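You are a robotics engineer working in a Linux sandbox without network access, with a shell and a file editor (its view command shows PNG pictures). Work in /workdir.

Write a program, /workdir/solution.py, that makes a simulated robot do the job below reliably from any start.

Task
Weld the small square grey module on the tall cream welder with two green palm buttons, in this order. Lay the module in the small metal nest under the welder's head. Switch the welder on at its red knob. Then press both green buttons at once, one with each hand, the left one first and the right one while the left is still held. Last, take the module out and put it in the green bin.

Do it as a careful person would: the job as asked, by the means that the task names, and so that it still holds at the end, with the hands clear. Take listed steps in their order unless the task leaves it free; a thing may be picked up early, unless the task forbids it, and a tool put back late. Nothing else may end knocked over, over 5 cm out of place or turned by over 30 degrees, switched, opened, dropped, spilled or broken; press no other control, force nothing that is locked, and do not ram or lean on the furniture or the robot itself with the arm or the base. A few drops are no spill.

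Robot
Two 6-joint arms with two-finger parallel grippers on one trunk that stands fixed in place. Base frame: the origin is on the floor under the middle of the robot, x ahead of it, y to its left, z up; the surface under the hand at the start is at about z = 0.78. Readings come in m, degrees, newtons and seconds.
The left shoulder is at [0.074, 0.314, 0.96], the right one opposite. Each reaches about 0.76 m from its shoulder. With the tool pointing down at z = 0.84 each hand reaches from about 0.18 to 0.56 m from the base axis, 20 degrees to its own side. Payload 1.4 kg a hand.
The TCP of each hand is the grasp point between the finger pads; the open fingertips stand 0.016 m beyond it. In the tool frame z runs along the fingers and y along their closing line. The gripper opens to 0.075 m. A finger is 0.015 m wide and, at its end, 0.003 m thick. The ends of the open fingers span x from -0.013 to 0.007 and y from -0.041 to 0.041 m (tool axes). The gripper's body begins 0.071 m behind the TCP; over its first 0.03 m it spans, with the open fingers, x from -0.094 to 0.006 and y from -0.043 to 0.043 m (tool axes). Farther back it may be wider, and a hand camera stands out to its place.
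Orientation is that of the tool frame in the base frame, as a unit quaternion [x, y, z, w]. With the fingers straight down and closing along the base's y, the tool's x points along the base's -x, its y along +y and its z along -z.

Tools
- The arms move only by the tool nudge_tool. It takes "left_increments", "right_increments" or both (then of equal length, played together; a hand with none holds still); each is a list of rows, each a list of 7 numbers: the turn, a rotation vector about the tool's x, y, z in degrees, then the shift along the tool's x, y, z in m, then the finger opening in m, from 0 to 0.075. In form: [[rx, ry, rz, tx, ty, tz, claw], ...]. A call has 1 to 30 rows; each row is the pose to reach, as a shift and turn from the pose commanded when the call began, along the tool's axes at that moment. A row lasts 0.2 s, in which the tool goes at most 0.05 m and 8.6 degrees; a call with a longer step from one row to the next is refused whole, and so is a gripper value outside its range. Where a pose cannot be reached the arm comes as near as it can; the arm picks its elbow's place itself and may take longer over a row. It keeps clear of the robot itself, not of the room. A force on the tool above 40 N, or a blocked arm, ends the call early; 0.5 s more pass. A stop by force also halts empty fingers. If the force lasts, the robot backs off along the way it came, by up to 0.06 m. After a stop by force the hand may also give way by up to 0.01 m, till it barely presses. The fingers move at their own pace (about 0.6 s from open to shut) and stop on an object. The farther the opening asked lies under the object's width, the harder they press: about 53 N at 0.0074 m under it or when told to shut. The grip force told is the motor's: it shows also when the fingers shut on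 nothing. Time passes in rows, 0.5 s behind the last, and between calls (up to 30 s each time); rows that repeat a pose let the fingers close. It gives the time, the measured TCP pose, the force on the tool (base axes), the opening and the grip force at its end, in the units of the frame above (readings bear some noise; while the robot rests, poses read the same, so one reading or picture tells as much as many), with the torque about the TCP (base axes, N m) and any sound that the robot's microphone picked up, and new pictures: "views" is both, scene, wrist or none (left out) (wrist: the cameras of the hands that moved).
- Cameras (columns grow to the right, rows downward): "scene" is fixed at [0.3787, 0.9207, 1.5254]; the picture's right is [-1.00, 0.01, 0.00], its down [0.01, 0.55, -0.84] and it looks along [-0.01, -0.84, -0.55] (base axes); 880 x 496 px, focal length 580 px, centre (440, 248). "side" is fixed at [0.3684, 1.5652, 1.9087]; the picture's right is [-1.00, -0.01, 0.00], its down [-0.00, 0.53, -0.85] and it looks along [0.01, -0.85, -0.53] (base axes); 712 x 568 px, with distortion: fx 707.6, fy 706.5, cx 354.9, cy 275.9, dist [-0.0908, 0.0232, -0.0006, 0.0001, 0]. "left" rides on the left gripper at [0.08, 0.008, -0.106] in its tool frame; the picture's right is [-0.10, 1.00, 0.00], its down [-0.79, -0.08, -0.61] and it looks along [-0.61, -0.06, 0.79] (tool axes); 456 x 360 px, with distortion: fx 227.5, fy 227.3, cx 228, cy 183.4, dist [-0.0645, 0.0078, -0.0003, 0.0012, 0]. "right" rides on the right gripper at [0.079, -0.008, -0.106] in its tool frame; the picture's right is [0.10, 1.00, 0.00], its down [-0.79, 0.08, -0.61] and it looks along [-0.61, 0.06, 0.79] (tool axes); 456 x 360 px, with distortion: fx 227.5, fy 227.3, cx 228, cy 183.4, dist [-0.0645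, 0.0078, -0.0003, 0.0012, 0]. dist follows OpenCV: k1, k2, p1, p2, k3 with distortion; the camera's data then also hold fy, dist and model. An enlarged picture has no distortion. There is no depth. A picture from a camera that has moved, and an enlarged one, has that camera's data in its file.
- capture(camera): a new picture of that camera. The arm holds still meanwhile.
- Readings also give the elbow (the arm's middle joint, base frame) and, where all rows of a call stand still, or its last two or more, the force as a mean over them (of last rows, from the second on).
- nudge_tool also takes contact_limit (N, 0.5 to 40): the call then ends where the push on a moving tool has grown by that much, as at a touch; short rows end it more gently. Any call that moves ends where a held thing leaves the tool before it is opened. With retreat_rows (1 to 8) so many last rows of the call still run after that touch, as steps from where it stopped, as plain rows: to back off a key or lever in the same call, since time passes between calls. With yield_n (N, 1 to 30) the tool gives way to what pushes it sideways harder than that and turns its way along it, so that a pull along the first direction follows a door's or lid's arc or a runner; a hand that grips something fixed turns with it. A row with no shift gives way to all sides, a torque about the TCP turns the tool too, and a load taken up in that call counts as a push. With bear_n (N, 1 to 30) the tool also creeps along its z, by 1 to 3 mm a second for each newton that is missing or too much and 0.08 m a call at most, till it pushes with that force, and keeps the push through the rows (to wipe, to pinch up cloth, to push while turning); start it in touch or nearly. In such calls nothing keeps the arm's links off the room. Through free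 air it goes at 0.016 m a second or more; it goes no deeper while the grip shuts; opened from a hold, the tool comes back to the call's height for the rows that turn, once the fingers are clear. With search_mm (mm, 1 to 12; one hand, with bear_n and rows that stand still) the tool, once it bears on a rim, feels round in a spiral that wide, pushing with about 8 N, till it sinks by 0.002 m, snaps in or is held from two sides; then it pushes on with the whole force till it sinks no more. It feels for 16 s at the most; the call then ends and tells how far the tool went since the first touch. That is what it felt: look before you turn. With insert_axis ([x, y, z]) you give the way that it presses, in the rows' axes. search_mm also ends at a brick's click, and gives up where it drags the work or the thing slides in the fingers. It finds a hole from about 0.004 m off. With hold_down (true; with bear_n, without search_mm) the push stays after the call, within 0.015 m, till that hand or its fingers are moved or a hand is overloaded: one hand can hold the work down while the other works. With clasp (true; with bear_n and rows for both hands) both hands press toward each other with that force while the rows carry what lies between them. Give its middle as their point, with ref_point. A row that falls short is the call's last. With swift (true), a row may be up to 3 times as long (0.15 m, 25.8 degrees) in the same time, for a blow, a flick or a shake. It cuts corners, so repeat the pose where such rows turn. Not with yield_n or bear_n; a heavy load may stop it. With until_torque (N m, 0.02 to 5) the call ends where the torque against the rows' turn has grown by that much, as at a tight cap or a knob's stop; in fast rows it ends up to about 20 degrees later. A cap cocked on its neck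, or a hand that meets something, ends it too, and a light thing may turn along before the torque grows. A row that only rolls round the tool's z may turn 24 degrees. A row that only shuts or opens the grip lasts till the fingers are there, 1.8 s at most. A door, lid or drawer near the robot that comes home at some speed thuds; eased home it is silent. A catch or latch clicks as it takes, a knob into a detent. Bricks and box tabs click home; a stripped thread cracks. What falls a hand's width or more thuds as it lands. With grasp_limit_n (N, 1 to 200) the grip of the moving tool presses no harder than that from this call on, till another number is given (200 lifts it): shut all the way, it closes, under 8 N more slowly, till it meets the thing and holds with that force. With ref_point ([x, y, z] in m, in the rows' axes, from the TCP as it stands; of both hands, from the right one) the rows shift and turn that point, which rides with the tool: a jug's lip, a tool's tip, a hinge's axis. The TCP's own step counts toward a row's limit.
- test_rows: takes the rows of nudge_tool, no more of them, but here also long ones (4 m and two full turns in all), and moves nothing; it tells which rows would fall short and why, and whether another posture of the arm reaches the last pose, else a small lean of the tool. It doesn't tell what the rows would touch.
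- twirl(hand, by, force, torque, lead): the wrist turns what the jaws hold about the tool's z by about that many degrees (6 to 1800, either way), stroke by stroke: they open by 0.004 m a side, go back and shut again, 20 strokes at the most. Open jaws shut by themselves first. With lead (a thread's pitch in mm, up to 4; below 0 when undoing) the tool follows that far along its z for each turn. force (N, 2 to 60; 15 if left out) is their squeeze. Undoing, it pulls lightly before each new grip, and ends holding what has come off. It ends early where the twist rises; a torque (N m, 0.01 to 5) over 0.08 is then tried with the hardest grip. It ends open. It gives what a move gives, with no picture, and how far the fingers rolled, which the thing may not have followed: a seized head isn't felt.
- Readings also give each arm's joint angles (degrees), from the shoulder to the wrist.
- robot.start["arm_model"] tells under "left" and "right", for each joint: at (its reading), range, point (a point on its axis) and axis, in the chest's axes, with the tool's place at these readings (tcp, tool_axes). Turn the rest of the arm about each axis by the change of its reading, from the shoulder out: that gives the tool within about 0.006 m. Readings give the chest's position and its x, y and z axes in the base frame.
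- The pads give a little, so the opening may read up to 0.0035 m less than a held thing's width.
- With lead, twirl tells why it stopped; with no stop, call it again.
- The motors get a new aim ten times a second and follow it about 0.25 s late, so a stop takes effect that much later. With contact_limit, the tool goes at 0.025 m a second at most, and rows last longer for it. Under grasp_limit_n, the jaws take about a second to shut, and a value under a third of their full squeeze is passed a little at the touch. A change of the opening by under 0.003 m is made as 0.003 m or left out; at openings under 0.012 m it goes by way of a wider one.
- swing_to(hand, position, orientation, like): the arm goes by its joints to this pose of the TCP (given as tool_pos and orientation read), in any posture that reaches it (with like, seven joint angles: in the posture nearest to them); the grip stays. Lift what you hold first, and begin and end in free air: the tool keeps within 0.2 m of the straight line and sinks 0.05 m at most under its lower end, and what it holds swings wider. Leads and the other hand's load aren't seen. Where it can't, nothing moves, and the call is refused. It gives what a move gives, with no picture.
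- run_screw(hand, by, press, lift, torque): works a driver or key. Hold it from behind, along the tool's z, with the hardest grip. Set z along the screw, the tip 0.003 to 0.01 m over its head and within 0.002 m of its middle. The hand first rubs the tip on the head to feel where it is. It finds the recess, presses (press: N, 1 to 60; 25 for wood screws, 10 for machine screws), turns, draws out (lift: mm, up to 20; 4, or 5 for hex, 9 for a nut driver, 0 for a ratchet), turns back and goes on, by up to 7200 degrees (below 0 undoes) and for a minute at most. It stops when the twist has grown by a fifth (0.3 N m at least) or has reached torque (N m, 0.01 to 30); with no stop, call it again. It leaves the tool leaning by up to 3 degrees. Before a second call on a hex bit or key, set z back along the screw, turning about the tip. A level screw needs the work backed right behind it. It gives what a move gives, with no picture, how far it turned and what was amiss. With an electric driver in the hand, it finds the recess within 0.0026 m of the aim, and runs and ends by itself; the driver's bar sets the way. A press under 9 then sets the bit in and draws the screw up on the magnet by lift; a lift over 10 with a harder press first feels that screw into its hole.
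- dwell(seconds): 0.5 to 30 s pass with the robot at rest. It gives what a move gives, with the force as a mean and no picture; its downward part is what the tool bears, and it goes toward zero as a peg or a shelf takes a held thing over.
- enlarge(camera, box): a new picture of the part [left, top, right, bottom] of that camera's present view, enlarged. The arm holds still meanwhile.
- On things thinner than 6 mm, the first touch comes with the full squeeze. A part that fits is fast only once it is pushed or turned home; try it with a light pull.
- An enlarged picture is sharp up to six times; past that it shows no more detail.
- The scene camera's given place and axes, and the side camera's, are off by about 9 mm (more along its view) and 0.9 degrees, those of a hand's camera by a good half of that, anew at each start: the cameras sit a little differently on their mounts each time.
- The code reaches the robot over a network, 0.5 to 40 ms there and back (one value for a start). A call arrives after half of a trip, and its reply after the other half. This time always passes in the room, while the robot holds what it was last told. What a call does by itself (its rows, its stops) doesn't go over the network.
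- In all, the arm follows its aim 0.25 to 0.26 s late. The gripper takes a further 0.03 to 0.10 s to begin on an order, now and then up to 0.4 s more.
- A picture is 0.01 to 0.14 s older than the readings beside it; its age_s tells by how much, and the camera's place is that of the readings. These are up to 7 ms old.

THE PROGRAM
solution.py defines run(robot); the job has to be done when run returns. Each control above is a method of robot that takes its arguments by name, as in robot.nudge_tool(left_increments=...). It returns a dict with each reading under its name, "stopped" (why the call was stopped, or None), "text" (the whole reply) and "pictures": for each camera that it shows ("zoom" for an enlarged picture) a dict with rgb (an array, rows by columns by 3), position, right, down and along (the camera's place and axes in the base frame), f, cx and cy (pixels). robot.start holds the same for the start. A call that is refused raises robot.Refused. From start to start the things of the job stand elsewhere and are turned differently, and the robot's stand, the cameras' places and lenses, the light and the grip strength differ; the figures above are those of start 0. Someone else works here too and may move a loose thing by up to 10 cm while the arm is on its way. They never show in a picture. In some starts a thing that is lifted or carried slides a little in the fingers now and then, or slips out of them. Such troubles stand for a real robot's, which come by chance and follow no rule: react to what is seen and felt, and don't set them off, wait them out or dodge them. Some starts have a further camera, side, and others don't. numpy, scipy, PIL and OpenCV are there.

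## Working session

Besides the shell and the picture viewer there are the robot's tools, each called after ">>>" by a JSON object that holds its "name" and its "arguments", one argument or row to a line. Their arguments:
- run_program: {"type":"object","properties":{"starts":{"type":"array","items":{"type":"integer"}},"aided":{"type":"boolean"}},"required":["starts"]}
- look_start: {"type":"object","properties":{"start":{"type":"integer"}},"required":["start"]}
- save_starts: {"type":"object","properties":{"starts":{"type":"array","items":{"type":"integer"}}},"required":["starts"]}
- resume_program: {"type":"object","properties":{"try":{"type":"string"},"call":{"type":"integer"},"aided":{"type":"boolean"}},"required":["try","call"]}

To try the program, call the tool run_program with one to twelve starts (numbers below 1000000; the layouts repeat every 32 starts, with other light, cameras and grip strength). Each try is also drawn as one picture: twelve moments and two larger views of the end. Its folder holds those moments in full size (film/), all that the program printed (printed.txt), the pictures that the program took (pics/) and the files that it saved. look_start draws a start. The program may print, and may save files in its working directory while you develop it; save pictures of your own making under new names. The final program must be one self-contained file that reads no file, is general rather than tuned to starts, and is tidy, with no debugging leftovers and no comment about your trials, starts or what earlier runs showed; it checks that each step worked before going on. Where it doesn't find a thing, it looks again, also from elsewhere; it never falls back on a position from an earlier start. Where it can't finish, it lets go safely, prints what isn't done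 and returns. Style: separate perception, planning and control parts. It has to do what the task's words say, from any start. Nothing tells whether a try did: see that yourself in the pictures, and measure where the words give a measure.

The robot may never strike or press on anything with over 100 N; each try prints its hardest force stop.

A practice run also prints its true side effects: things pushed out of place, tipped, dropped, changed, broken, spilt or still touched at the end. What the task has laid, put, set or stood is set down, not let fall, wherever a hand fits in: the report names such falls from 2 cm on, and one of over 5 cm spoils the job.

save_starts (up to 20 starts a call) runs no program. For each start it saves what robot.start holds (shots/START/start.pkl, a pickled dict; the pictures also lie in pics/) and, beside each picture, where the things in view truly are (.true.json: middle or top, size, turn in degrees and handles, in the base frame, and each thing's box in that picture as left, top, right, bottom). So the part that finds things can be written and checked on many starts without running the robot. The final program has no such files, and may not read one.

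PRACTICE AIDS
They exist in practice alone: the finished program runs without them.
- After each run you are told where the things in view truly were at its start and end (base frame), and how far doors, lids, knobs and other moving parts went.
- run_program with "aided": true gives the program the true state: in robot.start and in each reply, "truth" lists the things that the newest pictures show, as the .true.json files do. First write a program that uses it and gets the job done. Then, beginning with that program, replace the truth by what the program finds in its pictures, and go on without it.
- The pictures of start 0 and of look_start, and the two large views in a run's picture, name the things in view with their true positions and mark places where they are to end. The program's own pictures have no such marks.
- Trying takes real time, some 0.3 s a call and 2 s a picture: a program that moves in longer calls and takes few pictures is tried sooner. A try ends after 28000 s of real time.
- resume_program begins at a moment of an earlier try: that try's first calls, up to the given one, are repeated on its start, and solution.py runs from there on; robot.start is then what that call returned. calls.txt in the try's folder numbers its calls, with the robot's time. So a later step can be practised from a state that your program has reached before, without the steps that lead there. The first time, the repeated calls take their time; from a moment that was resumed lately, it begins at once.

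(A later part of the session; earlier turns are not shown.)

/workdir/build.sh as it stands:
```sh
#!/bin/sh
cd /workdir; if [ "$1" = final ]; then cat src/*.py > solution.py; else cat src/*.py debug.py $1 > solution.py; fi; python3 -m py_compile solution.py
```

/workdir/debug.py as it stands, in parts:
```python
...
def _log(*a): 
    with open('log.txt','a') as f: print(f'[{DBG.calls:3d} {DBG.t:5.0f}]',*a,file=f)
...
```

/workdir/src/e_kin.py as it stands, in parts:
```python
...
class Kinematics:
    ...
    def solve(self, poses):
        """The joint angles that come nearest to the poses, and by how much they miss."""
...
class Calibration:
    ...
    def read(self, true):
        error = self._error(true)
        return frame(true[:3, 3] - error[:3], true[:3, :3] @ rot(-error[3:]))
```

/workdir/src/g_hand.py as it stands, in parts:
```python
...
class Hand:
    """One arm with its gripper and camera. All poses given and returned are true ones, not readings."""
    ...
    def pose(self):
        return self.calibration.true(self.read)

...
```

```bash
cd /workdir && head -120 runs/014_start0/log.txt | cut -c1-220; tail -1 runs/014_start0/log.txt
```

```text
[  7     7] f0 calibrate_camera sup 0.95 n 280 [-1.5 -5.5  3.2 -0.2  0.4  0. ]
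[ 10    11] f1 fit_welder sup 0.83 n 195 [16.5  8.1 17.1 -0.8 -2.8  1.2]
[ 13    12] f2 fit_welder sup 0.87 n 571 [ 0.2 -0.2  0.5  0.1 -0.  -0. ]
[ 18    18] f3 calibrate_camera sup 0.83 n 287 [-8.6  2.5  9.  -0.   0.3 -0.1]
[ 21    21] f4 fit_welder sup 0.81 n 199 [-11.9  14.6  11.    5.2   0.6  -2.6]
[ 24    23] f5 fit_welder sup 0.88 n 575 [ 0.3  0.3  0.5  0.1 -0.  -0. ]
[ 28    29] f6 fit_welder sup 0.76 n 190 [ 1.6  3.8 -2.7  0.2  0.2  0.4]
[ 28    29] f7 fit_module sup 0.95 n 99 at [-40.9 227.1 -43.5] 13.9 tilt 0.4 err [2.1 0.1 1.5] -1.1 true [-43. 227. -45.] 15.0 tilt 0
[ 31    33] f8 fit_welder sup 0.72 n 153 [-1.8 -5.3  0.2 -0.9  0.1 -0.4]
[ 31    33] f9 fit_bin sup 0.82 n 125 at [ -77.9 -298.1  -46. ] 10.8 tilt 0.4 err [ 3.1 -4.1 -1. ] 0.8 true [ -81. -294.  -45.] 10.0 tilt 0
[ 35    38] f10 fit_welder sup 0.82 n 227 [ 0.7  2.8 -0.3  0.1 -0.3  0. ]
[ 35    38] f11 fit_module sup 0.94 n 499 at [-42.7 227.2 -43.3] 15.0 tilt 0.3 err [0.3 0.2 1.7] 0.0 true [-43. 227. -45.] 15.0 tilt 0
[ 35    38] PLAN left tilt 25 yaw -75 -> [-133.  120.  -45.] 0 cost 3.0 edge -0.21799999999999997 room 44.5 24.0
[ 39    44] f12 fit_welder sup 0.22 n 126 [-3.   0.7 -3.5  0.3  0.2 -0.4]
[ 39    44] f13 fit_module sup 0.06 n 561 at [-44.5 227.  -45.8] 15.2 tilt 0.2 err [ 34.5 -82.   -0.8] 1.2 true [-79. 309. -45.] 14.0 tilt 0
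[ 39    44] PRINT Trying again: the module isn't where it was.
[ 40    45] opening left 0.075 -> 0.075
[ 45    51] f14 fit_welder sup 0.84 n 217 [-1.1 -1.4 -1.   0.1  0.1 -0.2]
[ 45    51] f15 fit_module sup 0.00 n 0 at [-29.6 233.5 -54.1] 15.6 tilt 1.9 err [ 49.4 -75.5  -9.1] 1.6 true [-79. 309. -45.] 14.0 tilt 0
[ 49    54] f16 fit_welder sup 0.66 n 114 [ -2.1   4.7 -20.8   3.2   0.5  -0.4]
[ 49    54] f17 fit_module sup 0.13 n 451 at [-21.6 216.6 -40.7] 2.3 tilt 0.8 err [ 57.4 -92.4   4.3] -11.7 true [-79. 309. -45.] 14.0 tilt 0
[ 52    58] f18 fit_welder sup 0.85 n 217 [-0.3  1.1  0.7  0.  -0.1 -0. ]
[ 52    58] f19 fit_module sup 0.95 n 129 at [-77.9 308.8 -42.7] 13.0 tilt 0.3 err [ 1.1 -0.2  2.3] -1.0 true [-79. 309. -45.] 14.0 tilt 0
[ 56    61] f20 fit_welder sup 0.72 n 94 [ 2.8  2.9 -1.5  0.2 -0.2  0.3]
[ 56    61] f21 fit_module sup 0.95 n 498 at [-80.6 310.9 -42.5] 13.7 tilt 0.1 err [-1.6  1.9  2.5] -0.3 true [-79. 309. -45.] 14.0 tilt 0
[ 56    61] PLAN left tilt 25 yaw -76 -> [-133.  240.  -45.] 0 cost 3.1 edge -0.21799999999999997 room 44.5 49.9
[ 60    67] f22 fit_welder sup 0.62 n 92 [ -1.6   1.7 -20.7   2.6   0.8  -0.1]
[ 60    67] f23 fit_module sup 0.88 n 568 at [-81.3 312.6 -41.4] 13.9 tilt 0.2 err [-2.3  3.6  3.6] -0.1 true [-79. 309. -45.] 14.0 tilt 0
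[ 62    70] feel left False miss [0.1 0.7 1.6] rot [ 0.  -0.1 -0.5] F [-3.8 -1.9  1.9]
[ 63    73] opening left 0.0 -> 0.0514
[ 67    81] STOPPED stopped in row 7 (left hand): the force on the tool changed by as much as was asked; the commanded pose now lies on the row's line, as far along as the tool got
[ 67    81] feel left True miss [-3.9 -0.9 22.1] rot [0.3 0.9 0. ] F [ 0.2 -1.2 -0.9]
[ 68    82] opening left 0.064 -> 0.064
[ 70    85] opening left 0.075 -> 0.075
[ 74    87] f24 fit_welder sup 0.82 n 132 [ 0.7  3.2 -0.7 -0.1  0.1  0.3]
[ 74    87] f25 fit_module sup 0.97 n 504 at [-134.8  238.2  -42.8] 0.0 tilt 0.3 err [0.2 0.2 2.2] 0.0 true [-135.  238.  -45.] 0.0 tilt 0
[ 74    87] PLAN left tilt 63 yaw 0 -> [0. 0. 0.] 0 cost 2.5 edge -0.21799999999999997 room 27.3 8.6
[ 78    91] f26 fit_welder sup 0.56 n 199 [-3.  -0.4  6.   0.1 -0.4 -0.3]
[ 78    91] f27 fit_module sup 0.55 n 506 at [-136.3  238.3  -44.3] 0.4 tilt 0.2 err [-1.3  0.3  0.7] 0.4 true [-135.  238.  -45.] 0.0 tilt 0
[ 82    96] feel left False miss [-2.2 -0.5  2.1] rot [ 0.2  0.6 -0.1] F [0.5 0.9 2.9]
[ 83    99] opening left 0.0 -> 0.0514
[ 88   104] f28 fit_welder sup 0.59 n 571 [-3.9 -4.2  3.5 -1.8 -0.8 -0.7]
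[ 90   108] STOPPED stopped in row 4 (left hand): the force on the tool changed by as much as was asked; the commanded pose now lies on the row's line, as far along as the tool got
[ 90   108] feel left True miss [-3.7  1.6 18.1] rot [-0.   0.7  0.5] F [ 0.5 -0.3  0.1]
[ 92   111] STOPPED stopped in row 2 (left hand): the force on the tool changed by as much as was asked; the commanded pose now lies on the row's line, as far along as the tool got
[ 92   111] feel left True miss [-4.9  0.5 23. ] rot [0.2 0.3 0.6] F [ 0.1 -0.4 -0.5]
[ 93   112] opening left 0.064 -> 0.0644
[ 95   116] opening left 0.075 -> 0.075
[ 99   120] f29 fit_welder sup 0.78 n 418 [ 1.1  2.4 -1.6  1.3 -0.7 -0.1]
[ 99   120] f30 fit_module sup 0.96 n 463 at [-1.1  1.3  0.4] -2.2 tilt 0.2 err [ 0.9 -0.7  0.4] -0.2 true [-2.  2.  0.] -2.0 tilt 0
[ 99   120] PRINT Done: lay the module in the nest.
[ 99   120] PRINT Done: switch the welder on.
[ 99   120] PRINT Done: press both green buttons.
[ 99   120] PLAN left tilt 63 yaw -2 -> [-133. -120.  -45.] 0 cost 2.9 edge -0.21799999999999997 room 9.6 24.0
[103   128] f31 fit_welder sup 0.68 n 473 [-0.5 -3.   1.1 -0.4  0.6 -0.1]
[109   139] feel left False miss [-7.5  4.7 -2.8] rot [-0.4  1.   0.5] F [-0.6  0.6  2.6]
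[110   142] opening left 0.0 -> 0.0512
[114   150] STOPPED stopped in row 7 (left hand): the force on the tool changed by as much as was asked; the commanded pose now lies on the row's line, as far along as the tool got
[114   150] feel left True miss [-10.2   5.5  22.5] rot [-0.1  1.   1.5] F [ 0.8 -0.6 -1.5]
[116   152] STOPPED stopped in row 3 (left hand): the force on the tool changed by as much as was asked; the commanded pose now lies on the row's line, as far along as the tool got
[116   152] feel left True miss [-11.5  -0.2  44.8] rot [0.7 1.2 1.2] F [ 0.7  0.8 -0.5]
[116   152] PRINT Trying again: the module didn't come to stand where it should.
[119   159] STOPPED stopped in row 5 (left hand): the force on the tool changed by as much as was asked; the commanded pose now lies on the row's line, as far along as the tool got
[119   159] feel left True miss [-9.4 -2.  22.1] rot [0.9 0.  0.3] F [ 1.5 -0.9 -0.6]
[120   160] opening left 0.064 -> 0.0643
[122   164] opening left 0.075 -> 0.075
[126   167] f32 fit_welder sup 0.80 n 379 [ 2.4 -2.5  0.7 -0.7 -0.8  0. ]
[126   167] f33 fit_module sup 0.93 n 462 at [-8.8 -0.9  1.5] -3.2 tilt 0.5 err [0.2 0.1 1.5] 0.8 true [-9. -1.  0.] -4.0 tilt 0
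[126   167] PLAN left tilt 63 yaw -3 -> [-133. -120.  -45.] 0 cost 1.9 edge -0.21799999999999997 room 16.9 24.0
[130   175] f34 fit_welder sup 0.69 n 476 [-0.2 -0.5 -0.5 -0.   0.2  0. ]
[136   183] feel left False miss [-6.6  0.1  4.5] rot [0.4 0.  0.4] F [-1.7  0.9  3. ]
[137   185] opening left 0.0 -> 0.0512
[138   188] STOPPED stopped in row 8 (left hand): the held thing left the tool; the commanded pose is now the measured one
[138   188] PRINT Trying again: the left hand was stopped on its way (stopped in row 8 (left hand): the held thing left the tool; the commanded pose is now the measured one).
[139   190] opening left 0.075 -> 0.0745
[144   194] f35 fit_welder sup 0.76 n 323 [ 1.6 -1.2 -1.9 -0.1  0.1  0.1]
[144   194] f36 fit_module sup 0.86 n 499 at [-72.7   2.  -15.7] 5.1 tilt 0.7 err [0.3 0.  1.3] 0.1 true [-73.   2. -17.] 5.0 tilt 0
[144   194] PLAN right tilt 40 yaw 5 -> [ -67.8 -287.   -41. ] 11 cost 1.1 edge -0.21799999999999997 room 17.1 23.400000000000002
[149   207] f37 fit_welder sup 0.67 n 238 [-0.7  2.  -3.   0.3  1.5  0.2]
[155   215] STOPPED stopped in row 2 (right hand): the force on the tool changed by as much as was asked; the commanded pose now lies on the row's line, as far along as the tool got
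[155   215] feel right True miss [ 3.7  3.3 21.6] rot [-0.6 -0.9  0.4] F [0.1 0.8 0. ]
[155   215] PRINT Trying again: the fingers met something on their way down.
[156   216] opening right 0.075 -> 0.075
[161   220] f38 fit_welder sup 0.75 n 261 [ 3.6 -1.5  3.8  0.2 -0.8 -0.2]
[161   220] f39 fit_module sup 0.75 n 496 at [-71.8   1.6 -15.5] 4.4 tilt 1.8 err [ 1.2 -0.4  1.5] -0.6 true [-73.   2. -17.] 5.0 tilt 0
[161   220] PLAN right tilt 44 yaw 4 -> [ -67.8 -287.   -41. ] 11 cost 1.2 edge -0.21799999999999997 room 17.1 23.0
[165   228] f40 fit_welder sup 0.71 n 296 [ 0.6  0.3  0.8  0.2  0.1 -0. ]
[171   236] STOPPED stopped in row 2 (right hand): the force on the tool changed by as much as was asked; the commanded pose now lies on the row's line, as far along as the tool got
[171   236] feel right True miss [ 1.  -2.8 13.1] rot [0.4 0.1 0.1] F [-0.2  0.4 -0.6]
[171   236] PRINT Trying again: the fingers met something on their way down.
[172   237] opening right 0.075 -> 0.075
[177   240] f41 fit_welder sup 0.81 n 355 [ 0.5 -0.4  0.2  0.  -0.2  0. ]
[177   240] f42 fit_module sup 0.75 n 500 at [-72.1   1.6 -15.2] 4.4 tilt 1.8 err [ 0.9 -0.4  1.8] -0.6 true [-73.   2. -17.] 5.0 tilt 0
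[177   240] PLAN right tilt 44 yaw 4 -> [ -67.8 -287.   -41. ] 11 cost 1.1 edge -0.21799999999999997 room 17.4 23.0
[181   248] f43 fit_welder sup 0.70 n 267 [ 0.3 -0.3  0.4 -0.   0.  -0.1]
[187   257] STOPPED stopped in row 2 (right hand): the force on the tool changed by as much as was asked; the commanded pose now lies on the row's line, as far along as the tool got
[187   257] feel right True miss [ 8.  -1.8 24.5] rot [ 0.1 -0.5  0.8] F [1.6 1.8 0.1]
[187   257] PRINT Trying again: the fingers met something on their way down.
[188   258] opening right 0.075 -> 0.075
[193   262] f44 fit_welder sup 0.80 n 401 [-0.4 -0.3 -1.1 -0.1  0.   0. ]
[193   262] f45 fit_module sup 0.74 n 498 at [-72.    1.8 -15.1] 4.2 tilt 2.2 err [ 1.  -0.2  1.9] -0.8 true [-73.   2. -17.] 5.0 tilt 0
[193   262] PLAN right tilt 44 yaw 4 -> [ -67.8 -287.   -41. ] 11 cost 1.1 edge -0.21799999999999997 room 17.4 23.0
[197   270] f46 fit_welder sup 0.68 n 311 [ 0.4 -0.3  0.1  0.1  0.  -0.1]
[203   280] STOPPED stopped in row 1 (right hand): the force on the tool changed by as much as was asked; the commanded pose now lies on the row's line, as far along as the tool got
[203   280] feel right True miss [-0.7 -3.  14.6] rot [ 0.2  0.7 -0. ] F [1.2 1.  1. ]
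[203   280] PRINT Trying again: the fingers met something on their way down.
[204   281] opening right 0.075 -> 0.075
[209   285] f47 fit_welder sup 0.77 n 364 [ 0.4  0.5  1.   0.2 -0.1  0.1]
[209   285] f48 fit_module sup 0.74 n 499 at [-72.    1.7 -15.1] 4.3 tilt 2.0 err [ 1.  -0.3  1.9] -0.7 true [-73.   2. -17.] 5.0 tilt 0
[209   285] PLAN right tilt 44 yaw 4 -> [ -67.8 -287.   -41. ] 11 cost 1.1 edge -0.21799999999999997 room 17.5 23.0
[213   293] f49 fit_welder sup 0.72 n 299 [ 0.1 -0.1  0.  -0.   0.  -0. ]
[219   301] STOPPED stopped in row 1 (right hand): the force on the tool changed by as much as was asked; the commanded pose now lies on the row's line, as far along as the tool got
[219   301] feel right True miss [ 6.6 -0.1 28.4] rot [-0.  -0.6  0.9] F [0.1 0.3 0.5]
[219   301] PRINT Trying again: the fingers met something on their way down.
[220   302] opening right 0.075 -> 0.075
[225   306] f50 fit_welder sup 0.80 n 358 [ 0.3 -0.4  0.2 -0.1 -0.1 -0.1]
[225   306] f51 fit_module sup 0.74 n 498 at [-72.2   1.7 -15.2] 4.3 tilt 1.8 err [ 0.8 -0.3  1.8] -0.7 true [-73.   2. -17.] 5.0 tilt 0
[225   306] PLAN right tilt 44 yaw 4 -> [ -67.8 -287.   -41. ] 11 cost 1.1 edge -0.21799999999999997 room 17.5 23.0
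[229   314] f52 fit_welder sup 0.70 n 305 [-0.2  0.1 -0.1  0.1  0.1 -0. ]
[235   322] STOPPED stopped in row 2 (right hand): the force on the tool changed by as much as was asked; the commanded pose now lies on the row's line, as far along as the tool got
[274   377] END cpu 72.797790541
```

View /workdir/runs/014_start0/film.png

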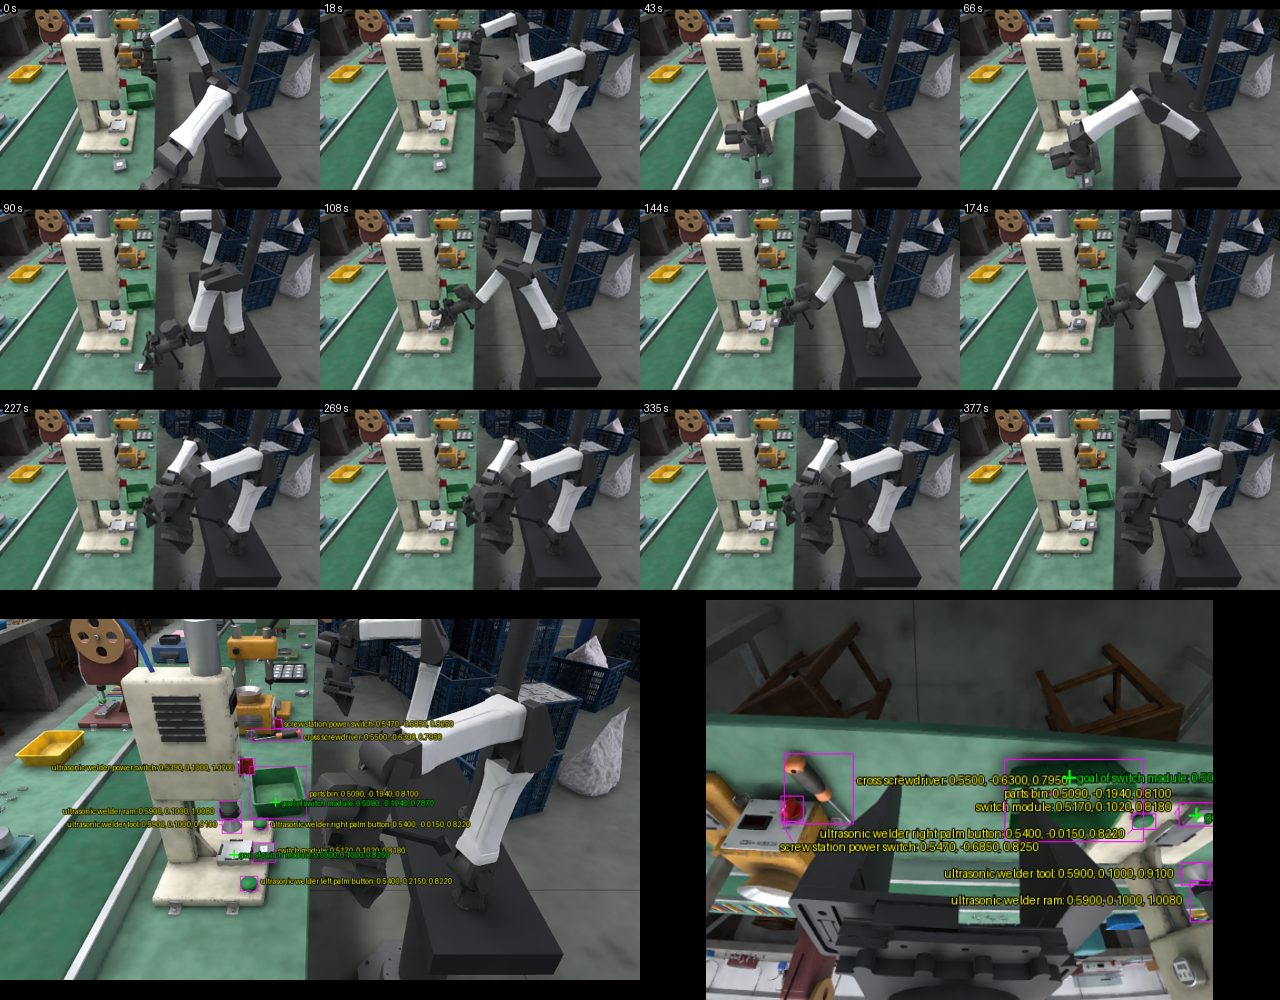

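```bash
cd /workdir && cat >> debug.py <<'E'
_play=Hand.play
def _p(self,aims,**k):
    a0,r0=self.aim,self.read; r=_play(self,aims,**k)
    if VERBOSE:
        q,_=self.arm.solve([self.aim,self.read,r0])
        _log('  ',sys._getframe(1).f_code.co_name,self.side,'aim+',(aims[-1][:3,3]-a0[:3,3])*1e3,'read+',(self.read[:3,3]-r0[:3,3])*1e3,'aim-read',(self.aim[:3,3]-self.read[:3,3])*1e3,
             'qlead',np.degrees(q[0]-q[1]).round(2).tolist(),'dq',np.degrees(q[1]-q[2]),'F',self.force)
    return r
Hand.play=_p
_settle=Hand.settle
def _st(self,pose,*a,**k):
    b=(self.pose[:3,3]-pose[:3,3])*1e3; _settle(self,pose,*a,**k); _log('settle',b,'->',(self.pose[:3,3]-pose[:3,3])*1e3,'lag',np.degrees(self.lag).round(2).tolist())
Hand.settle=_st
VERBOSE=True
E
cat > e1.py <<'E'
MOST_TRANSFERS=3
E
./build.sh e1.py; sed -n 55,70p runs/014_start0/calls.txt | cut -c1-250
```

```text
55 61.2 s capture
56 61.2 s enlarge
57 65.9 s nudge_tool
58 67.0 s dwell
59 67.0 s capture
60 67.0 s enlarge
61 68.2 s nudge_tool
62 70.5 s nudge_tool
63 72.8 s nudge_tool
64 74.2 s nudge_tool
65 77.4 s nudge_tool
66 78.2 s nudge_tool
67 80.6 s nudge_tool
68 82.0 s nudge_tool
69 83.3 s nudge_tool
70 84.7 s nudge_tool
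```

>>> {"name": "run_program", "arguments": {
  "starts": [0],
  "aided": true
}}

```text
start 0: the program ran to its end; ended at 176 s after 125 calls; force stops 0; side effects: switch module was let fall 3 cm into its place; picture: runs/015_start0/film.png
truly, at the start (base frame, m): switch module middle [0.547, 0.327, 0.79], turned -165.0 degrees; ultrasonic welder nest top [0.59, 0.1, 0.825], turned -90.0 degrees; ultrasonic welder power switch middle [0.539, 0.1, 1.07], turned to -0.0 degrees (shut 0.0, open 90.0); ultrasonic welder left palm button middle [0.54, 0.215, 0.822], slid to -0.0 (shut 0.0, open 0.004); ultrasonic welder right palm button middle [0.54, -0.015, 0.822], slid to -0.0 (shut 0.0, open 0.004); parts bin middle [0.509, -0.194, 0.81], turned 100.0 degrees; insulating tape middle [0.49, 0.506, 0.789], turned 0.0 degrees; cross screwdriver middle [0.55, -0.63, 0.795], turned 15.0 degrees; screw station power switch middle [0.547, -0.685, 0.825], turned to -0.0 degrees (shut 0.0, open 90.0); ultrasonic welder tool middle [0.59, 0.1, 0.91], slid to -0.0 (shut 0.0, open 0.012)
truly, at the end (base frame, m): switch module middle [0.438, 0.135, 0.79], turned -97.0 degrees; ultrasonic welder nest top [0.59, 0.1, 0.825], turned -90.0 degrees; ultrasonic welder power switch middle [0.539, 0.1, 1.07], turned to -0.0 degrees (shut 0.0, open 90.0); ultrasonic welder left palm button middle [0.54, 0.215, 0.822], slid to -0.0 (shut 0.0, open 0.004); ultrasonic welder right palm button middle [0.54, -0.015, 0.822], slid to -0.0 (shut 0.0, open 0.004); parts bin middle [0.509, -0.194, 0.81], turned 100.0 degrees; insulating tape middle [0.49, 0.506, 0.789], turned 0.0 degrees; cross screwdriver middle [0.55, -0.63, 0.795], turned 15.0 degrees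; ultrasonic welder ram middle [0.59, 0.1, 1.008], slid to -0.0 (shut 0.0, open 0.06); screw station power switch middle [0.547, -0.685, 0.825], turned to -0.0 degrees (shut 0.0, open 90.0); ultrasonic welder tool middle [0.59, 0.1, 0.91], slid to -0.0 (shut 0.0, open 0.012)
truly, parts that move: ultrasonic welder power switch turns from 0 (shut) to 90 (open) degrees: -0 at the start, -0 to -0 on the way, -0 at the end; ultrasonic welder left palm button slides from 0 (shut) to 4 (open) mm: -0 at the start, -0 to -0 on the way, -0 at the end; ultrasonic welder right palm button slides from 0 (shut) to 4 (open) mm: -0 at the start, -0 to -0 on the way, -0 at the end; screw station power switch turns from 0 (shut) to 90 (open) degrees: -0 at the start, -0 to -0 on the way, -0 at the end; ultrasonic welder tool slides from 0 (shut) to 12 (open) mm: -0 at the start, -0 to -0 on the way, -0 at the end; ultrasonic welder ram slides from 0 (shut) to 60 (open) mm: -0 at the start, -0 to -0 on the way, -0 at the end
Trying again: the left hand was stopped on its way (stopped in row 8 (left hand): the held thing left the tool; the commanded pose is now the measured one).
Stopped: there is no room to take the module there. Not done: lay the module in the nest; switch the welder on; press both green buttons; put the module in the green bin.
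```

```bash
cd /workdir && sed -n '/PLAN left tilt 25 yaw -76/,$p' runs/015_start0/log.txt | cut -c1-230 | grep -v 'set_opening'
```

```text
(no output)
```

```bash
cd /workdir && sed -n '/PLAN/,$p' runs/015_start0/log.txt | cut -c1-230 | grep -v 'set_opening' | tail -n +18 | sed 's/  */ /g'
```

```text
[ 49 64] opening left 0.075 -> 0.075
[ 50 65] move left aim+ [-52.6 3. 27. ] read+ [-47.8 2.9 31.9] aim-read [-0.9 -1.7 3.5] qlead [0.35, -0.84, 0.21, 0.1, -0.0, -0.34] dq [ 1. -16.8 14.7 -3.9 -2. -4.4] F [ 5.6 -0.6 -1. ]
[ 53 66] f14 fit_welder sup 0.67 n 92 [-0.8 -2.8 0.8 -0.4 -0.1 -0.3]
[ 53 66] f15 fit_module sup 0.85 n 502 at [-133. 122.8 -42.9] 0.3 tilt 0.4 err [-0. -0.2 2.1] 0.3 true [-133. 123. -45.] 0.0 tilt 0
[ 53 66] PLAN left tilt 63 yaw 0 -> [0. 0. 0.] 0 cost 2.4 edge -0.21799999999999997 room 27.3 8.6
[ 54 69] move left aim+ [ 30.8 -0.5 -46.6] read+ [ 32.6 -2.9 -41.3] aim-read [-2.7 0.7 -1.7] qlead [0.42, 0.03, 0.34, 0.04, 0.83, -0.3] dq [ 4.4 13.1 27.4 -72.5 12.3 0.7] F [ 0.9 -0.8 2.9]
[ 57 70] f16 fit_welder sup 0.67 n 299 [-2.1 -0.9 5.9 -0.8 -0.1 -0. ]
[ 57 70] f17 fit_module sup 0.52 n 510 at [-139.5 122.5 -43.8] 0.8 tilt 0.1 err [-6.5 -0.5 1.2] 0.8 true [-133. 123. -45.] 0.0 tilt 0
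[ 58 72] move left aim+ [-8.9 -1.5 7.8] read+ [-9.3 -0.9 4.4] aim-read [-2.1 0.1 1.8] qlead [0.25, -0.96, 0.3, 0.81, 0.45, 0.39] dq [ 1.1 -2.8 1.6 1.6 1.4 1.3] F [ 3.8 -0.4 -4.7]
[ 59 73] settle left aim+ [ 5.5 -1.7 6.6] read+ [ 0.9 -0.2 2.7] aim-read [ 2.4 -1.4 5.7] qlead [0.15, -0.91, -0.35, 0.51, 0.21, 0.08] dq [ 0.1 -0.6 -0.2 0.5 0.4 0.4] F [ 2.8 0.3 -5.8]
[ 59 73] settle [-1.3 0.1 -3.2] -> [-0.4 -0.1 -0.4] lag [0.24, 0.44, 0.45, 0.56, 0.31, 0.32]
[ 60 76] feel left aim+ [ -4.4 3.3 -44.1] read+ [ -1.6 1.5 -38.4] aim-read [-0.4 0.4 0. ] qlead [-0.06, -0.34, -0.03, 0.63, -0.07, -0.08] dq [ -0.3 13.5 0.9 -14.5 -0.5 -0.6] F [-0.8 -0.1 2.4]
[ 60 76] feel left False miss [-2. 1.4 -2.8] rot [0.1 0.1 0.2] F [-0.8 -0.1 2.4]
[ 61 78] opening left 0.0 -> 0.0514
[ 62 79] move left aim+ [ 2.8 -3.6 39.1] read+ [-3. -0.5 30.2] aim-read [ 5. -2.8 9. ] qlead [0.28, -1.21, -0.72, 0.64, 0.43, 0.44] dq [ 0.3 -12.1 -0.1 13.2 0.3 0.2] F [ 1.6 0.1 -7.2]
[ 63 82] STOPPED stopped in row 8 (left hand): the held thing left the tool; the commanded pose is now the measured one
[ 63 82] move left aim+ [ 52.4 -121.5 16.6] read+ [ 57. -123.8 27.7] aim-read [ 0. 0.4 -2.1] qlead [-0.0, 0.29, -0.39, 0.75, 0.17, 0.22] dq [ 15.8 8.6 -27.3 21.2 13.4 7.5] F [ 2.5 -0.1 -2.6]
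[ 63 82] PRINT Trying again: the left hand was stopped on its way (stopped in row 8 (left hand): the held thing left the tool; the commanded pose is now the measured one).
[ 64 84] opening left 0.075 -> 0.0748
[ 65 85] move left aim+ [ 1.7 -1.2 23.6] read+ [-0.1 0.4 15.4] aim-read [ 1.7 -1.6 6.3] qlead [0.08, -0.7, -0.9, 1.52, 0.19, 0.3] dq [-0. -2.8 -0.4 2.8 0.1 -0.1] F [ 0.6 -0.3 -2.4]
[ 66 87] move left aim+ [-29.9 13.4 -6.1] read+ [-29.2 10.6 2.8] aim-read [ 0.9 1.2 -2.5] qlead [-0.25, 0.85, -0.92, 0.94, -0.21, -0.28] dq [ -7.2 -0.2 -23.9 53.7 -23.3 -2.8] F [-5.5 3.2 -1.3]
[ 69 88] f18 fit_welder sup 0.77 n 212 [ 1.1 -2.3 -1.3 -0.5 0. 0.1]
[ 69 88] f19 fit_module sup 0.24 n 254 at [-79.3 -0.3 -43.2] -0.1 tilt 0.2 err [ 72.7 -35.3 1.8] 6.9 true [-152. 35. -45.] -7.0 tilt 180
[ 70 90] move left aim+ [-37.6 -62.9 19. ] read+ [-37.6 -60.2 19.1] aim-read [ 0.6 -1.9 -2.9] qlead [0.22, 1.32, -1.39, 1.16, 0.34, 0.45] dq [ 18.4 7.1 -13.5 23.7 33.7 55.4] F [-3.5 6.8 -0.9]
[ 73 91] f20 fit_welder sup 0.70 n 307 [ -3.5 -11.1 -1.9 -2.4 0.1 -0.3]
[ 73 91] f21 fit_module sup 0.23 n 280 at [-87.8 -4.9 -42.4] 1.1 tilt 0.4 err [ 64.2 -39.9 2.6] 8.1 true [-152. 35. -45.] -7.0 tilt 180
[ 74 94] move left aim+ [-16.2 72.7 84.3] read+ [-17.1 70.5 76.3] aim-read [1.5 0.5 5. ] qlead [-0.12, -0.17, -0.81, 0.57, 0.08, -0.25] dq [-15.7 -23.1 10.8 -4.6 -32.7 -53.1] F [-2.2 0.1 -2.7]
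[ 76 95] f22 fit_welder sup 0.76 n 198 [-0. 0. 0.8 -0.4 -0.1 0.2]
[ 76 95] f23 fit_module sup 0.00 n 0 at [200. -18. -45.] -0.0 tilt 0.0 err [352. -53. 0.] 7.0 true [-152. 35. -45.] -7.0 tilt 180
[ 77 98] move left aim+ [ 15.1 180.9 -12. ] read+ [ 15.6 181. -4.1] aim-read [ 0.9 0.3 -3.1] qlead [-0.0, 1.35, -1.06, 1.03, 0.11, 0.04] dq [-30.4 -7.7 9.1 -3.2 -9. -15.9] F [-0.1 -1.6 3.9]
[ 79 99] f24 fit_welder sup 0.79 n 193 [ 0.4 1.9 -0.3 0. -0. 0.2]
[ 80 101] move left aim+ [-100. -150.5 10.4] read+ [ -99.5 -150. 4.3] aim-read [ 0.4 -0.4 3. ] qlead [0.11, 0.16, -0.82, 0.76, 0.29, 0.55] dq [ 34.3 -11.7 8.5 5.3 10.8 18.6] F [ 1.2 -0.6 -3.1]
[ 82 102] f25 fit_welder sup 0.71 n 154 [-0.3 0.4 -0.2 -0.1 0. 0.1]
[ 82 102] f26 fit_module sup 0.00 n 0 at [200. -24. -45.] -0.0 tilt 0.0 err [352. -59. 0.] 7.0 true [-152. 35. -45.] -7.0 tilt 180
[ 82 102] f27 fit_module sup 0.38 n 48 at [ 7.1 -676.5 -45.5] 1.1 tilt 0.0 err [ 159.1 -711.5 -0.5] 8.1 true [-152. 35. -45.] -7.0 tilt 180
[ 83 106] move left aim+ [-22.8 251. 24.4] read+ [-24. 251.9 26.6] aim-read [ 1.5 -1.1 0.9] qlead [0.57, 0.78, -0.9, 0.67, 0.4, 0.46] dq [-59.6 3.8 -12.7 23.7 -18.9 -42.5] F [-4.2 -3.7 -4.7]
[ 84 108] move right aim+ [183. 99.1 -29.2] read+ [178.3 95.9 -28. ] aim-read [4.8 2.5 0.6] qlead [0.14, 0.64, -0.72, -0.38, -0.71, -0.31] dq [ 21.3 21.9 -13.2 -22.9 -6. 1.7] F [-5.8 -0.2 -2. ]
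[ 86 109] f28 fit_welder sup 0.78 n 185 [ 4.8 -5.9 -6.5 -1.3 -1.2 -0.2]
[ 86 109] f29 fit_module sup 0.48 n 65 at [-21.3 -53.8 -15.9] -0.4 tilt 0.2 err [130.7 -88.8 29.1] 6.6 true [-152. 35. -45.] -7.0 tilt 180
[ 87 112] move right aim+ [-187.5 -100.4 29. ] read+ [-179.5 -98.1 29.6] aim-read [-3.2 0.1 0. ] qlead [-0.19, -0.1, 0.01, 0.69, 0.1, -0.22] dq [-21.1 -23.6 14.3 21.7 7.1 -1.9] F [ 4.8 -0.7 2.5]
[ 88 114] move left aim+ [128.8 97.7 -28.8] read+ [128.4 94.5 -27.9] aim-read [ 1.9 2. -0. ] qlead [-0.02, 0.48, -0.52, -0.1, 0.32, 0.43] dq [ -6.5 20.5 -10. -26.1 -2.6 7.9] F [2.5 1.7 1.4]
[ 90 115] f30 fit_welder sup 0.00 n 0 [ 0. -0. 0. 0. 0. 0.]
[ 90 115] f31 fit_module sup 0.28 n 86 at [-65.6 155.1 -44.7] -0.6 tilt 0.0 err [ 86.4 120.1 0.3] 6.4 true [-152. 35. -45.] -7.0 tilt 180
[ 91 117] move left aim+ [-132.8 -98.9 28.5] read+ [-128.3 -94.4 28.4] aim-read [-2.5 -2.9 0.2] qlead [0.78, -0.18, 0.03, 0.72, 0.7, 0.4] dq [ 6.6 -20.7 10.1 25.9 2.9 -7.8] F [ 0. -0.2 0.5]
[ 92 120] move right aim+ [ 72.1 323.5 -28.3] read+ [ 69.1 319.4 -33.8] aim-read [-0.2 4.2 5.6] qlead [0.54, -0.15, -0.88, 0.39, 0.14, 0.46] dq [ 64. 13.7 -1.7 -26.6 17.9 45.1] F [-2. -2.5 -0.8]
[ 94 121] f32 fit_welder sup 0.83 n 117 [-2. 0.5 -2.4 -0.1 0.3 0.1]
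[ 94 121] f33 fit_module sup 0.00 n 0 at [218. 68. -45.] 0.0 tilt 0.0 err [370. 33. -0.] 7.0 true [-152. 35. -45.] -7.0 tilt 180
[ 94 121] f34 fit_module sup 0.17 n 153 at [-243.2 -53. -45. ] -1.0 tilt 0.0 err [-91.2 -88. -0. ] 6.0 true [-152. 35. -45.] -7.0 tilt 180
[ 95 125] move right aim+ [ -67.8 -323.8 29.3] read+ [ -68. -318.6 32. ] aim-read [ 0.3 -1.4 2.8] qlead [-0.58, 0.49, -1.05, 0.87, -0.65, -0.72] dq [-63.7 -13.1 1.6 26.7 -17.9 -44.7] F [-3.6 2.7 -4.1]
[ 96 128] move left aim+ [ 155.4 -219.1 -28.4] read+ [ 150. -218.3 -26. ] aim-read [ 2.9 -3.7 -2.2] qlead [0.43, 1.06, -0.82, -0.02, -0.0, -0.03] dq [ 36.9 20.9 -11.4 -20.4 -13.3 -11.2] F [-5.3 1.7 -2.3]
[ 98 129] f35 fit_welder sup 0.80 n 188 [ 0.6 4.4 -4. 1.9 -0.4 -0.5]
[ 98 129] f36 fit_module sup 0.00 n 0 at [218. -78. -45.] -0.0 tilt 0.0 err [ 370. -113. 0.] 7.0 true [-152. 35. -45.] -7.0 tilt 180
[ 98 129] f37 fit_module sup 0.00 n 0 at [152. -44. -15.] -0.0 tilt 0.0 err [304. -79. 30.] 7.0 true [-152. 35. -45.] -7.0 tilt 180
[ 99 132] move left aim+ [ -2.8 190.3 -2.4] read+ [ -1.5 188.3 -4.2] aim-read [ 1.5 -1.5 -0.5] qlead [0.3, 0.68, -0.82, 0.56, 0.06, 0.21] dq [-29.5 1.8 -2.2 7.9 -6.5 -17.7] F [-4.9 -2.7 -2.9]
[101 133] f38 fit_welder sup 0.76 n 133 [ -2.4 10.4 -18.9 2.6 0.7 0.1]
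[101 133] f39 fit_module sup 0.34 n 35 at [ -63.7 -733.7 -44.8] -30.6 tilt 0.0 err [ 88.3 -768.7 0.2] -23.6 true [-152. 35. -45.] -7.0 tilt 180
[102 136] move left aim+ [ -85.2 -155.9 0.9] read+ [ -83.5 -156.3 -0.3] aim-read [-0.1 -1.3 0.6] qlead [0.61, -0.06, -0.13, -0.0, 0.8, 0.63] dq [ 27.2 -20.6 21.7 -7. 6. 14.4] F [4.3 1.4 1.8]
[104 137] f40 fit_welder sup 0.86 n 110 [ 0.5 3.8 -1.7 0.7 -0.1 0.1]
[104 137] f41 fit_module sup 0.00 n 0 at [218. -74. -45.] -0.0 tilt 0.0 err [ 370. -109. 0.] 7.0 true [-152. 35. -45.] -7.0 tilt 180
[104 137] f42 fit_module sup 0.00 n 0 at [142. -38. -15.] -0.0 tilt 0.0 err [294. -73. 30.] 7.0 true [-152. 35. -45.] -7.0 tilt 180
[105 140] move left aim+ [-62.7 187.8 30.4] read+ [-63.6 185. 28.8] aim-read [1. 1.5 3. ] qlead [0.1, 0.96, -1.52, 1.11, 0.62, 0.58] dq [-34. -1.9 -7.8 19.2 14.2 15. ] F [-1.5 -1.3 -1.7]
[106 142] move right aim+ [143.7 81.3 47.3] read+ [143.1 78.3 47.6] aim-read [1. 1.6 2.5] qlead [0.03, 0.25, -0.8, 0.51, -0.65, -0.51] dq [ 17.6 15.3 -22.1 -7.3 -7.7 -1.7] F [-5.2 0.4 -4.3]
[108 143] f43 fit_welder sup 0.83 n 161 [ 1.5 -1. -1. -0.2 -0.1 -0.1]
[108 143] f44 fit_module sup 0.76 n 17 at [ 158.1 -116. -45.3] -1.0 tilt 0.0 err [ 310.1 -151. -0.3] 6.0 true [-152. 35. -45.] -7.0 tilt 180
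[108 143] f45 fit_module sup 0.43 n 53 at [-18.5 -54.9 -15.4] -29.4 tilt 0.0 err [133.5 -89.9 29.6] -22.4 true [-152. 35. -45.] -7.0 tilt 180
[109 146] move right aim+ [-148.6 -80.4 -49.4] read+ [-144. -77.5 -47.8] aim-read [-4. -1.7 0.9] qlead [-0.84, -0.07, -0.2, 0.92, -0.28, -0.61] dq [-17.3 -15.8 22.6 7. 8. 1.7] F [ 4. -0.1 2.4]
[110 148] move left aim+ [133.9 170. -32.6] read+ [134.7 171.2 -27.9] aim-read [ 0.2 0.3 -1.7] qlead [0.0, 0.69, -0.78, 0.62, 0.05, 0.15] dq [-18.6 43.2 -43.3 2.8 -23. -44. ] F [-5.8 -7. -4. ]
[112 149] f46 fit_welder sup 0.79 n 117 [ -6.8 7.4 -26.2 2.4 1.3 -0.3]
[112 149] f47 fit_module sup 0.18 n 51 at [-260.6 207.3 -44.8] -3.1 tilt 0.0 err [-108.6 172.3 0.2] 3.9 true [-152. 35. -45.] -7.0 tilt 180
[112 149] f48 fit_module sup 0.50 n 28 at [ 15.6 -654. -44.5] 29.9 tilt 0.0 err [ 167.6 -689. 0.5] 36.9 true [-152. 35. -45.] -7.0 tilt 180
[113 153] move left aim+ [-138.7 -173.3 30.3] read+ [-135.1 -170.9 28.2] aim-read [-3.2 -2.4 0.3] qlead [0.8, -0.32, 0.13, 0.67, 1.12, 1.01] dq [ 18.4 -42.7 42.6 -2. 22.7 43.6] F [1.6 2.5 0.8]
[114 156] move right aim+ [ 75.3 395.6 -27.7] read+ [ 72.3 394. -26.9] aim-read [-1. -0. 0.1] qlead [0.2, 0.31, -0.49, 0.75, 0.28, 0.47] dq [ 75.7 35.7 -32.6 0.6 36.9 96.6] F [-4.9 -7.3 -2.6]
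[116 157] f49 fit_welder sup 0.77 n 220 [-5.8 1.2 -9.5 1.3 2.1 -0.4]
[116 157] f50 fit_module sup 0.40 n 57 at [ -55.3 -746.5 -44.1] -32.3 tilt 0.1 err [ 96.7 -781.5 0.9] -25.3 true [-152. 35. -45.] -7.0 tilt 180
[116 157] f51 fit_module sup 0.33 n 46 at [ 30.2 -683.2 -44.7] 32.2 tilt 0.1 err [ 182.2 -718.2 0.3] 39.2 true [-152. 35. -45.] -7.0 tilt 180
[116 157] f52 fit_module sup 0.58 n 31 at [ 53.1 -6.7 -15.2] 0.8 tilt 0.0 err [205.1 -41.7 29.8] 7.8 true [-152. 35. -45.] -7.0 tilt 180
[117 162] move right aim+ [ -70.6 -396.5 30.3] read+ [ -72.6 -397.1 28.3] aim-read [1.2 0.5 2. ] qlead [-0.13, 0.76, -1.1, 0.94, -0.61, -0.4] dq [-76.4 -35.6 32.2 -0.4 -36.8 -96.7] F [-2.9 3.2 -3.1]
[118 165] move left aim+ [ 267.3 -197.4 -25.4] read+ [ 260. -198.4 -21.3] aim-read [ 4.1 -1.4 -3.8] qlead [0.09, 1.39, -1.33, 0.38, -0.19, -0.49] dq [ 29.1 36.6 -28.8 -27.7 -21.8 -12.4] F [ 0.5 -0.9 0.5]
[121 166] f53 fit_welder sup 0.80 n 420 [ 0.4 2.7 -0.2 1.4 -0.5 -0.1]
[121 166] f54 fit_module sup 0.20 n 255 at [ 42.8 -0.8 -14.5] 18.0 tilt 0.9 err [194.8 -35.8 30.5] 25.0 true [-152. 35. -45.] -7.0 tilt 180
[122 171] move left aim+ [-111.5 -149.7 65.4] read+ [-111.6 -150.4 64.7] aim-read [ 3.9 0.7 -3.3] qlead [-0.41, 1.53, -1.69, 1.11, -0.01, -0.02] dq [37.1 -6.3 -6.8 18. 62. 78.5] F [-5.2 5. -4. ]
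[124 172] f55 fit_welder sup 0.78 n 275 [ 1.1 -6.3 0.5 -1.5 -0.3 -0. ]
[124 172] f56 fit_module sup 0.56 n 34 at [ 57. -6.3 -15.6] 1.3 tilt 0.0 err [209. -41.3 29.4] 8.3 true [-152. 35. -45.] -7.0 tilt 180
[124 172] PRINT Stopped: there is no room to take the module there. Not done: lay the module in the nest; switch the welder on; press both green buttons; put the module in the green bin.
[125 176] move left aim+ [-151.3 349.5 -38.5] read+ [-147.8 350.9 -45.6] aim-read [ 0.4 -0.6 3.8] qlead [0.24, 0.6, -1.42, 1.31, 0.17, 0.28] dq [-66. -30.1 35.9 9.3 -39.5 -66. ] F [-1.4 -2.5 -1.8]
[125 176] END cpu 25.863719789
```

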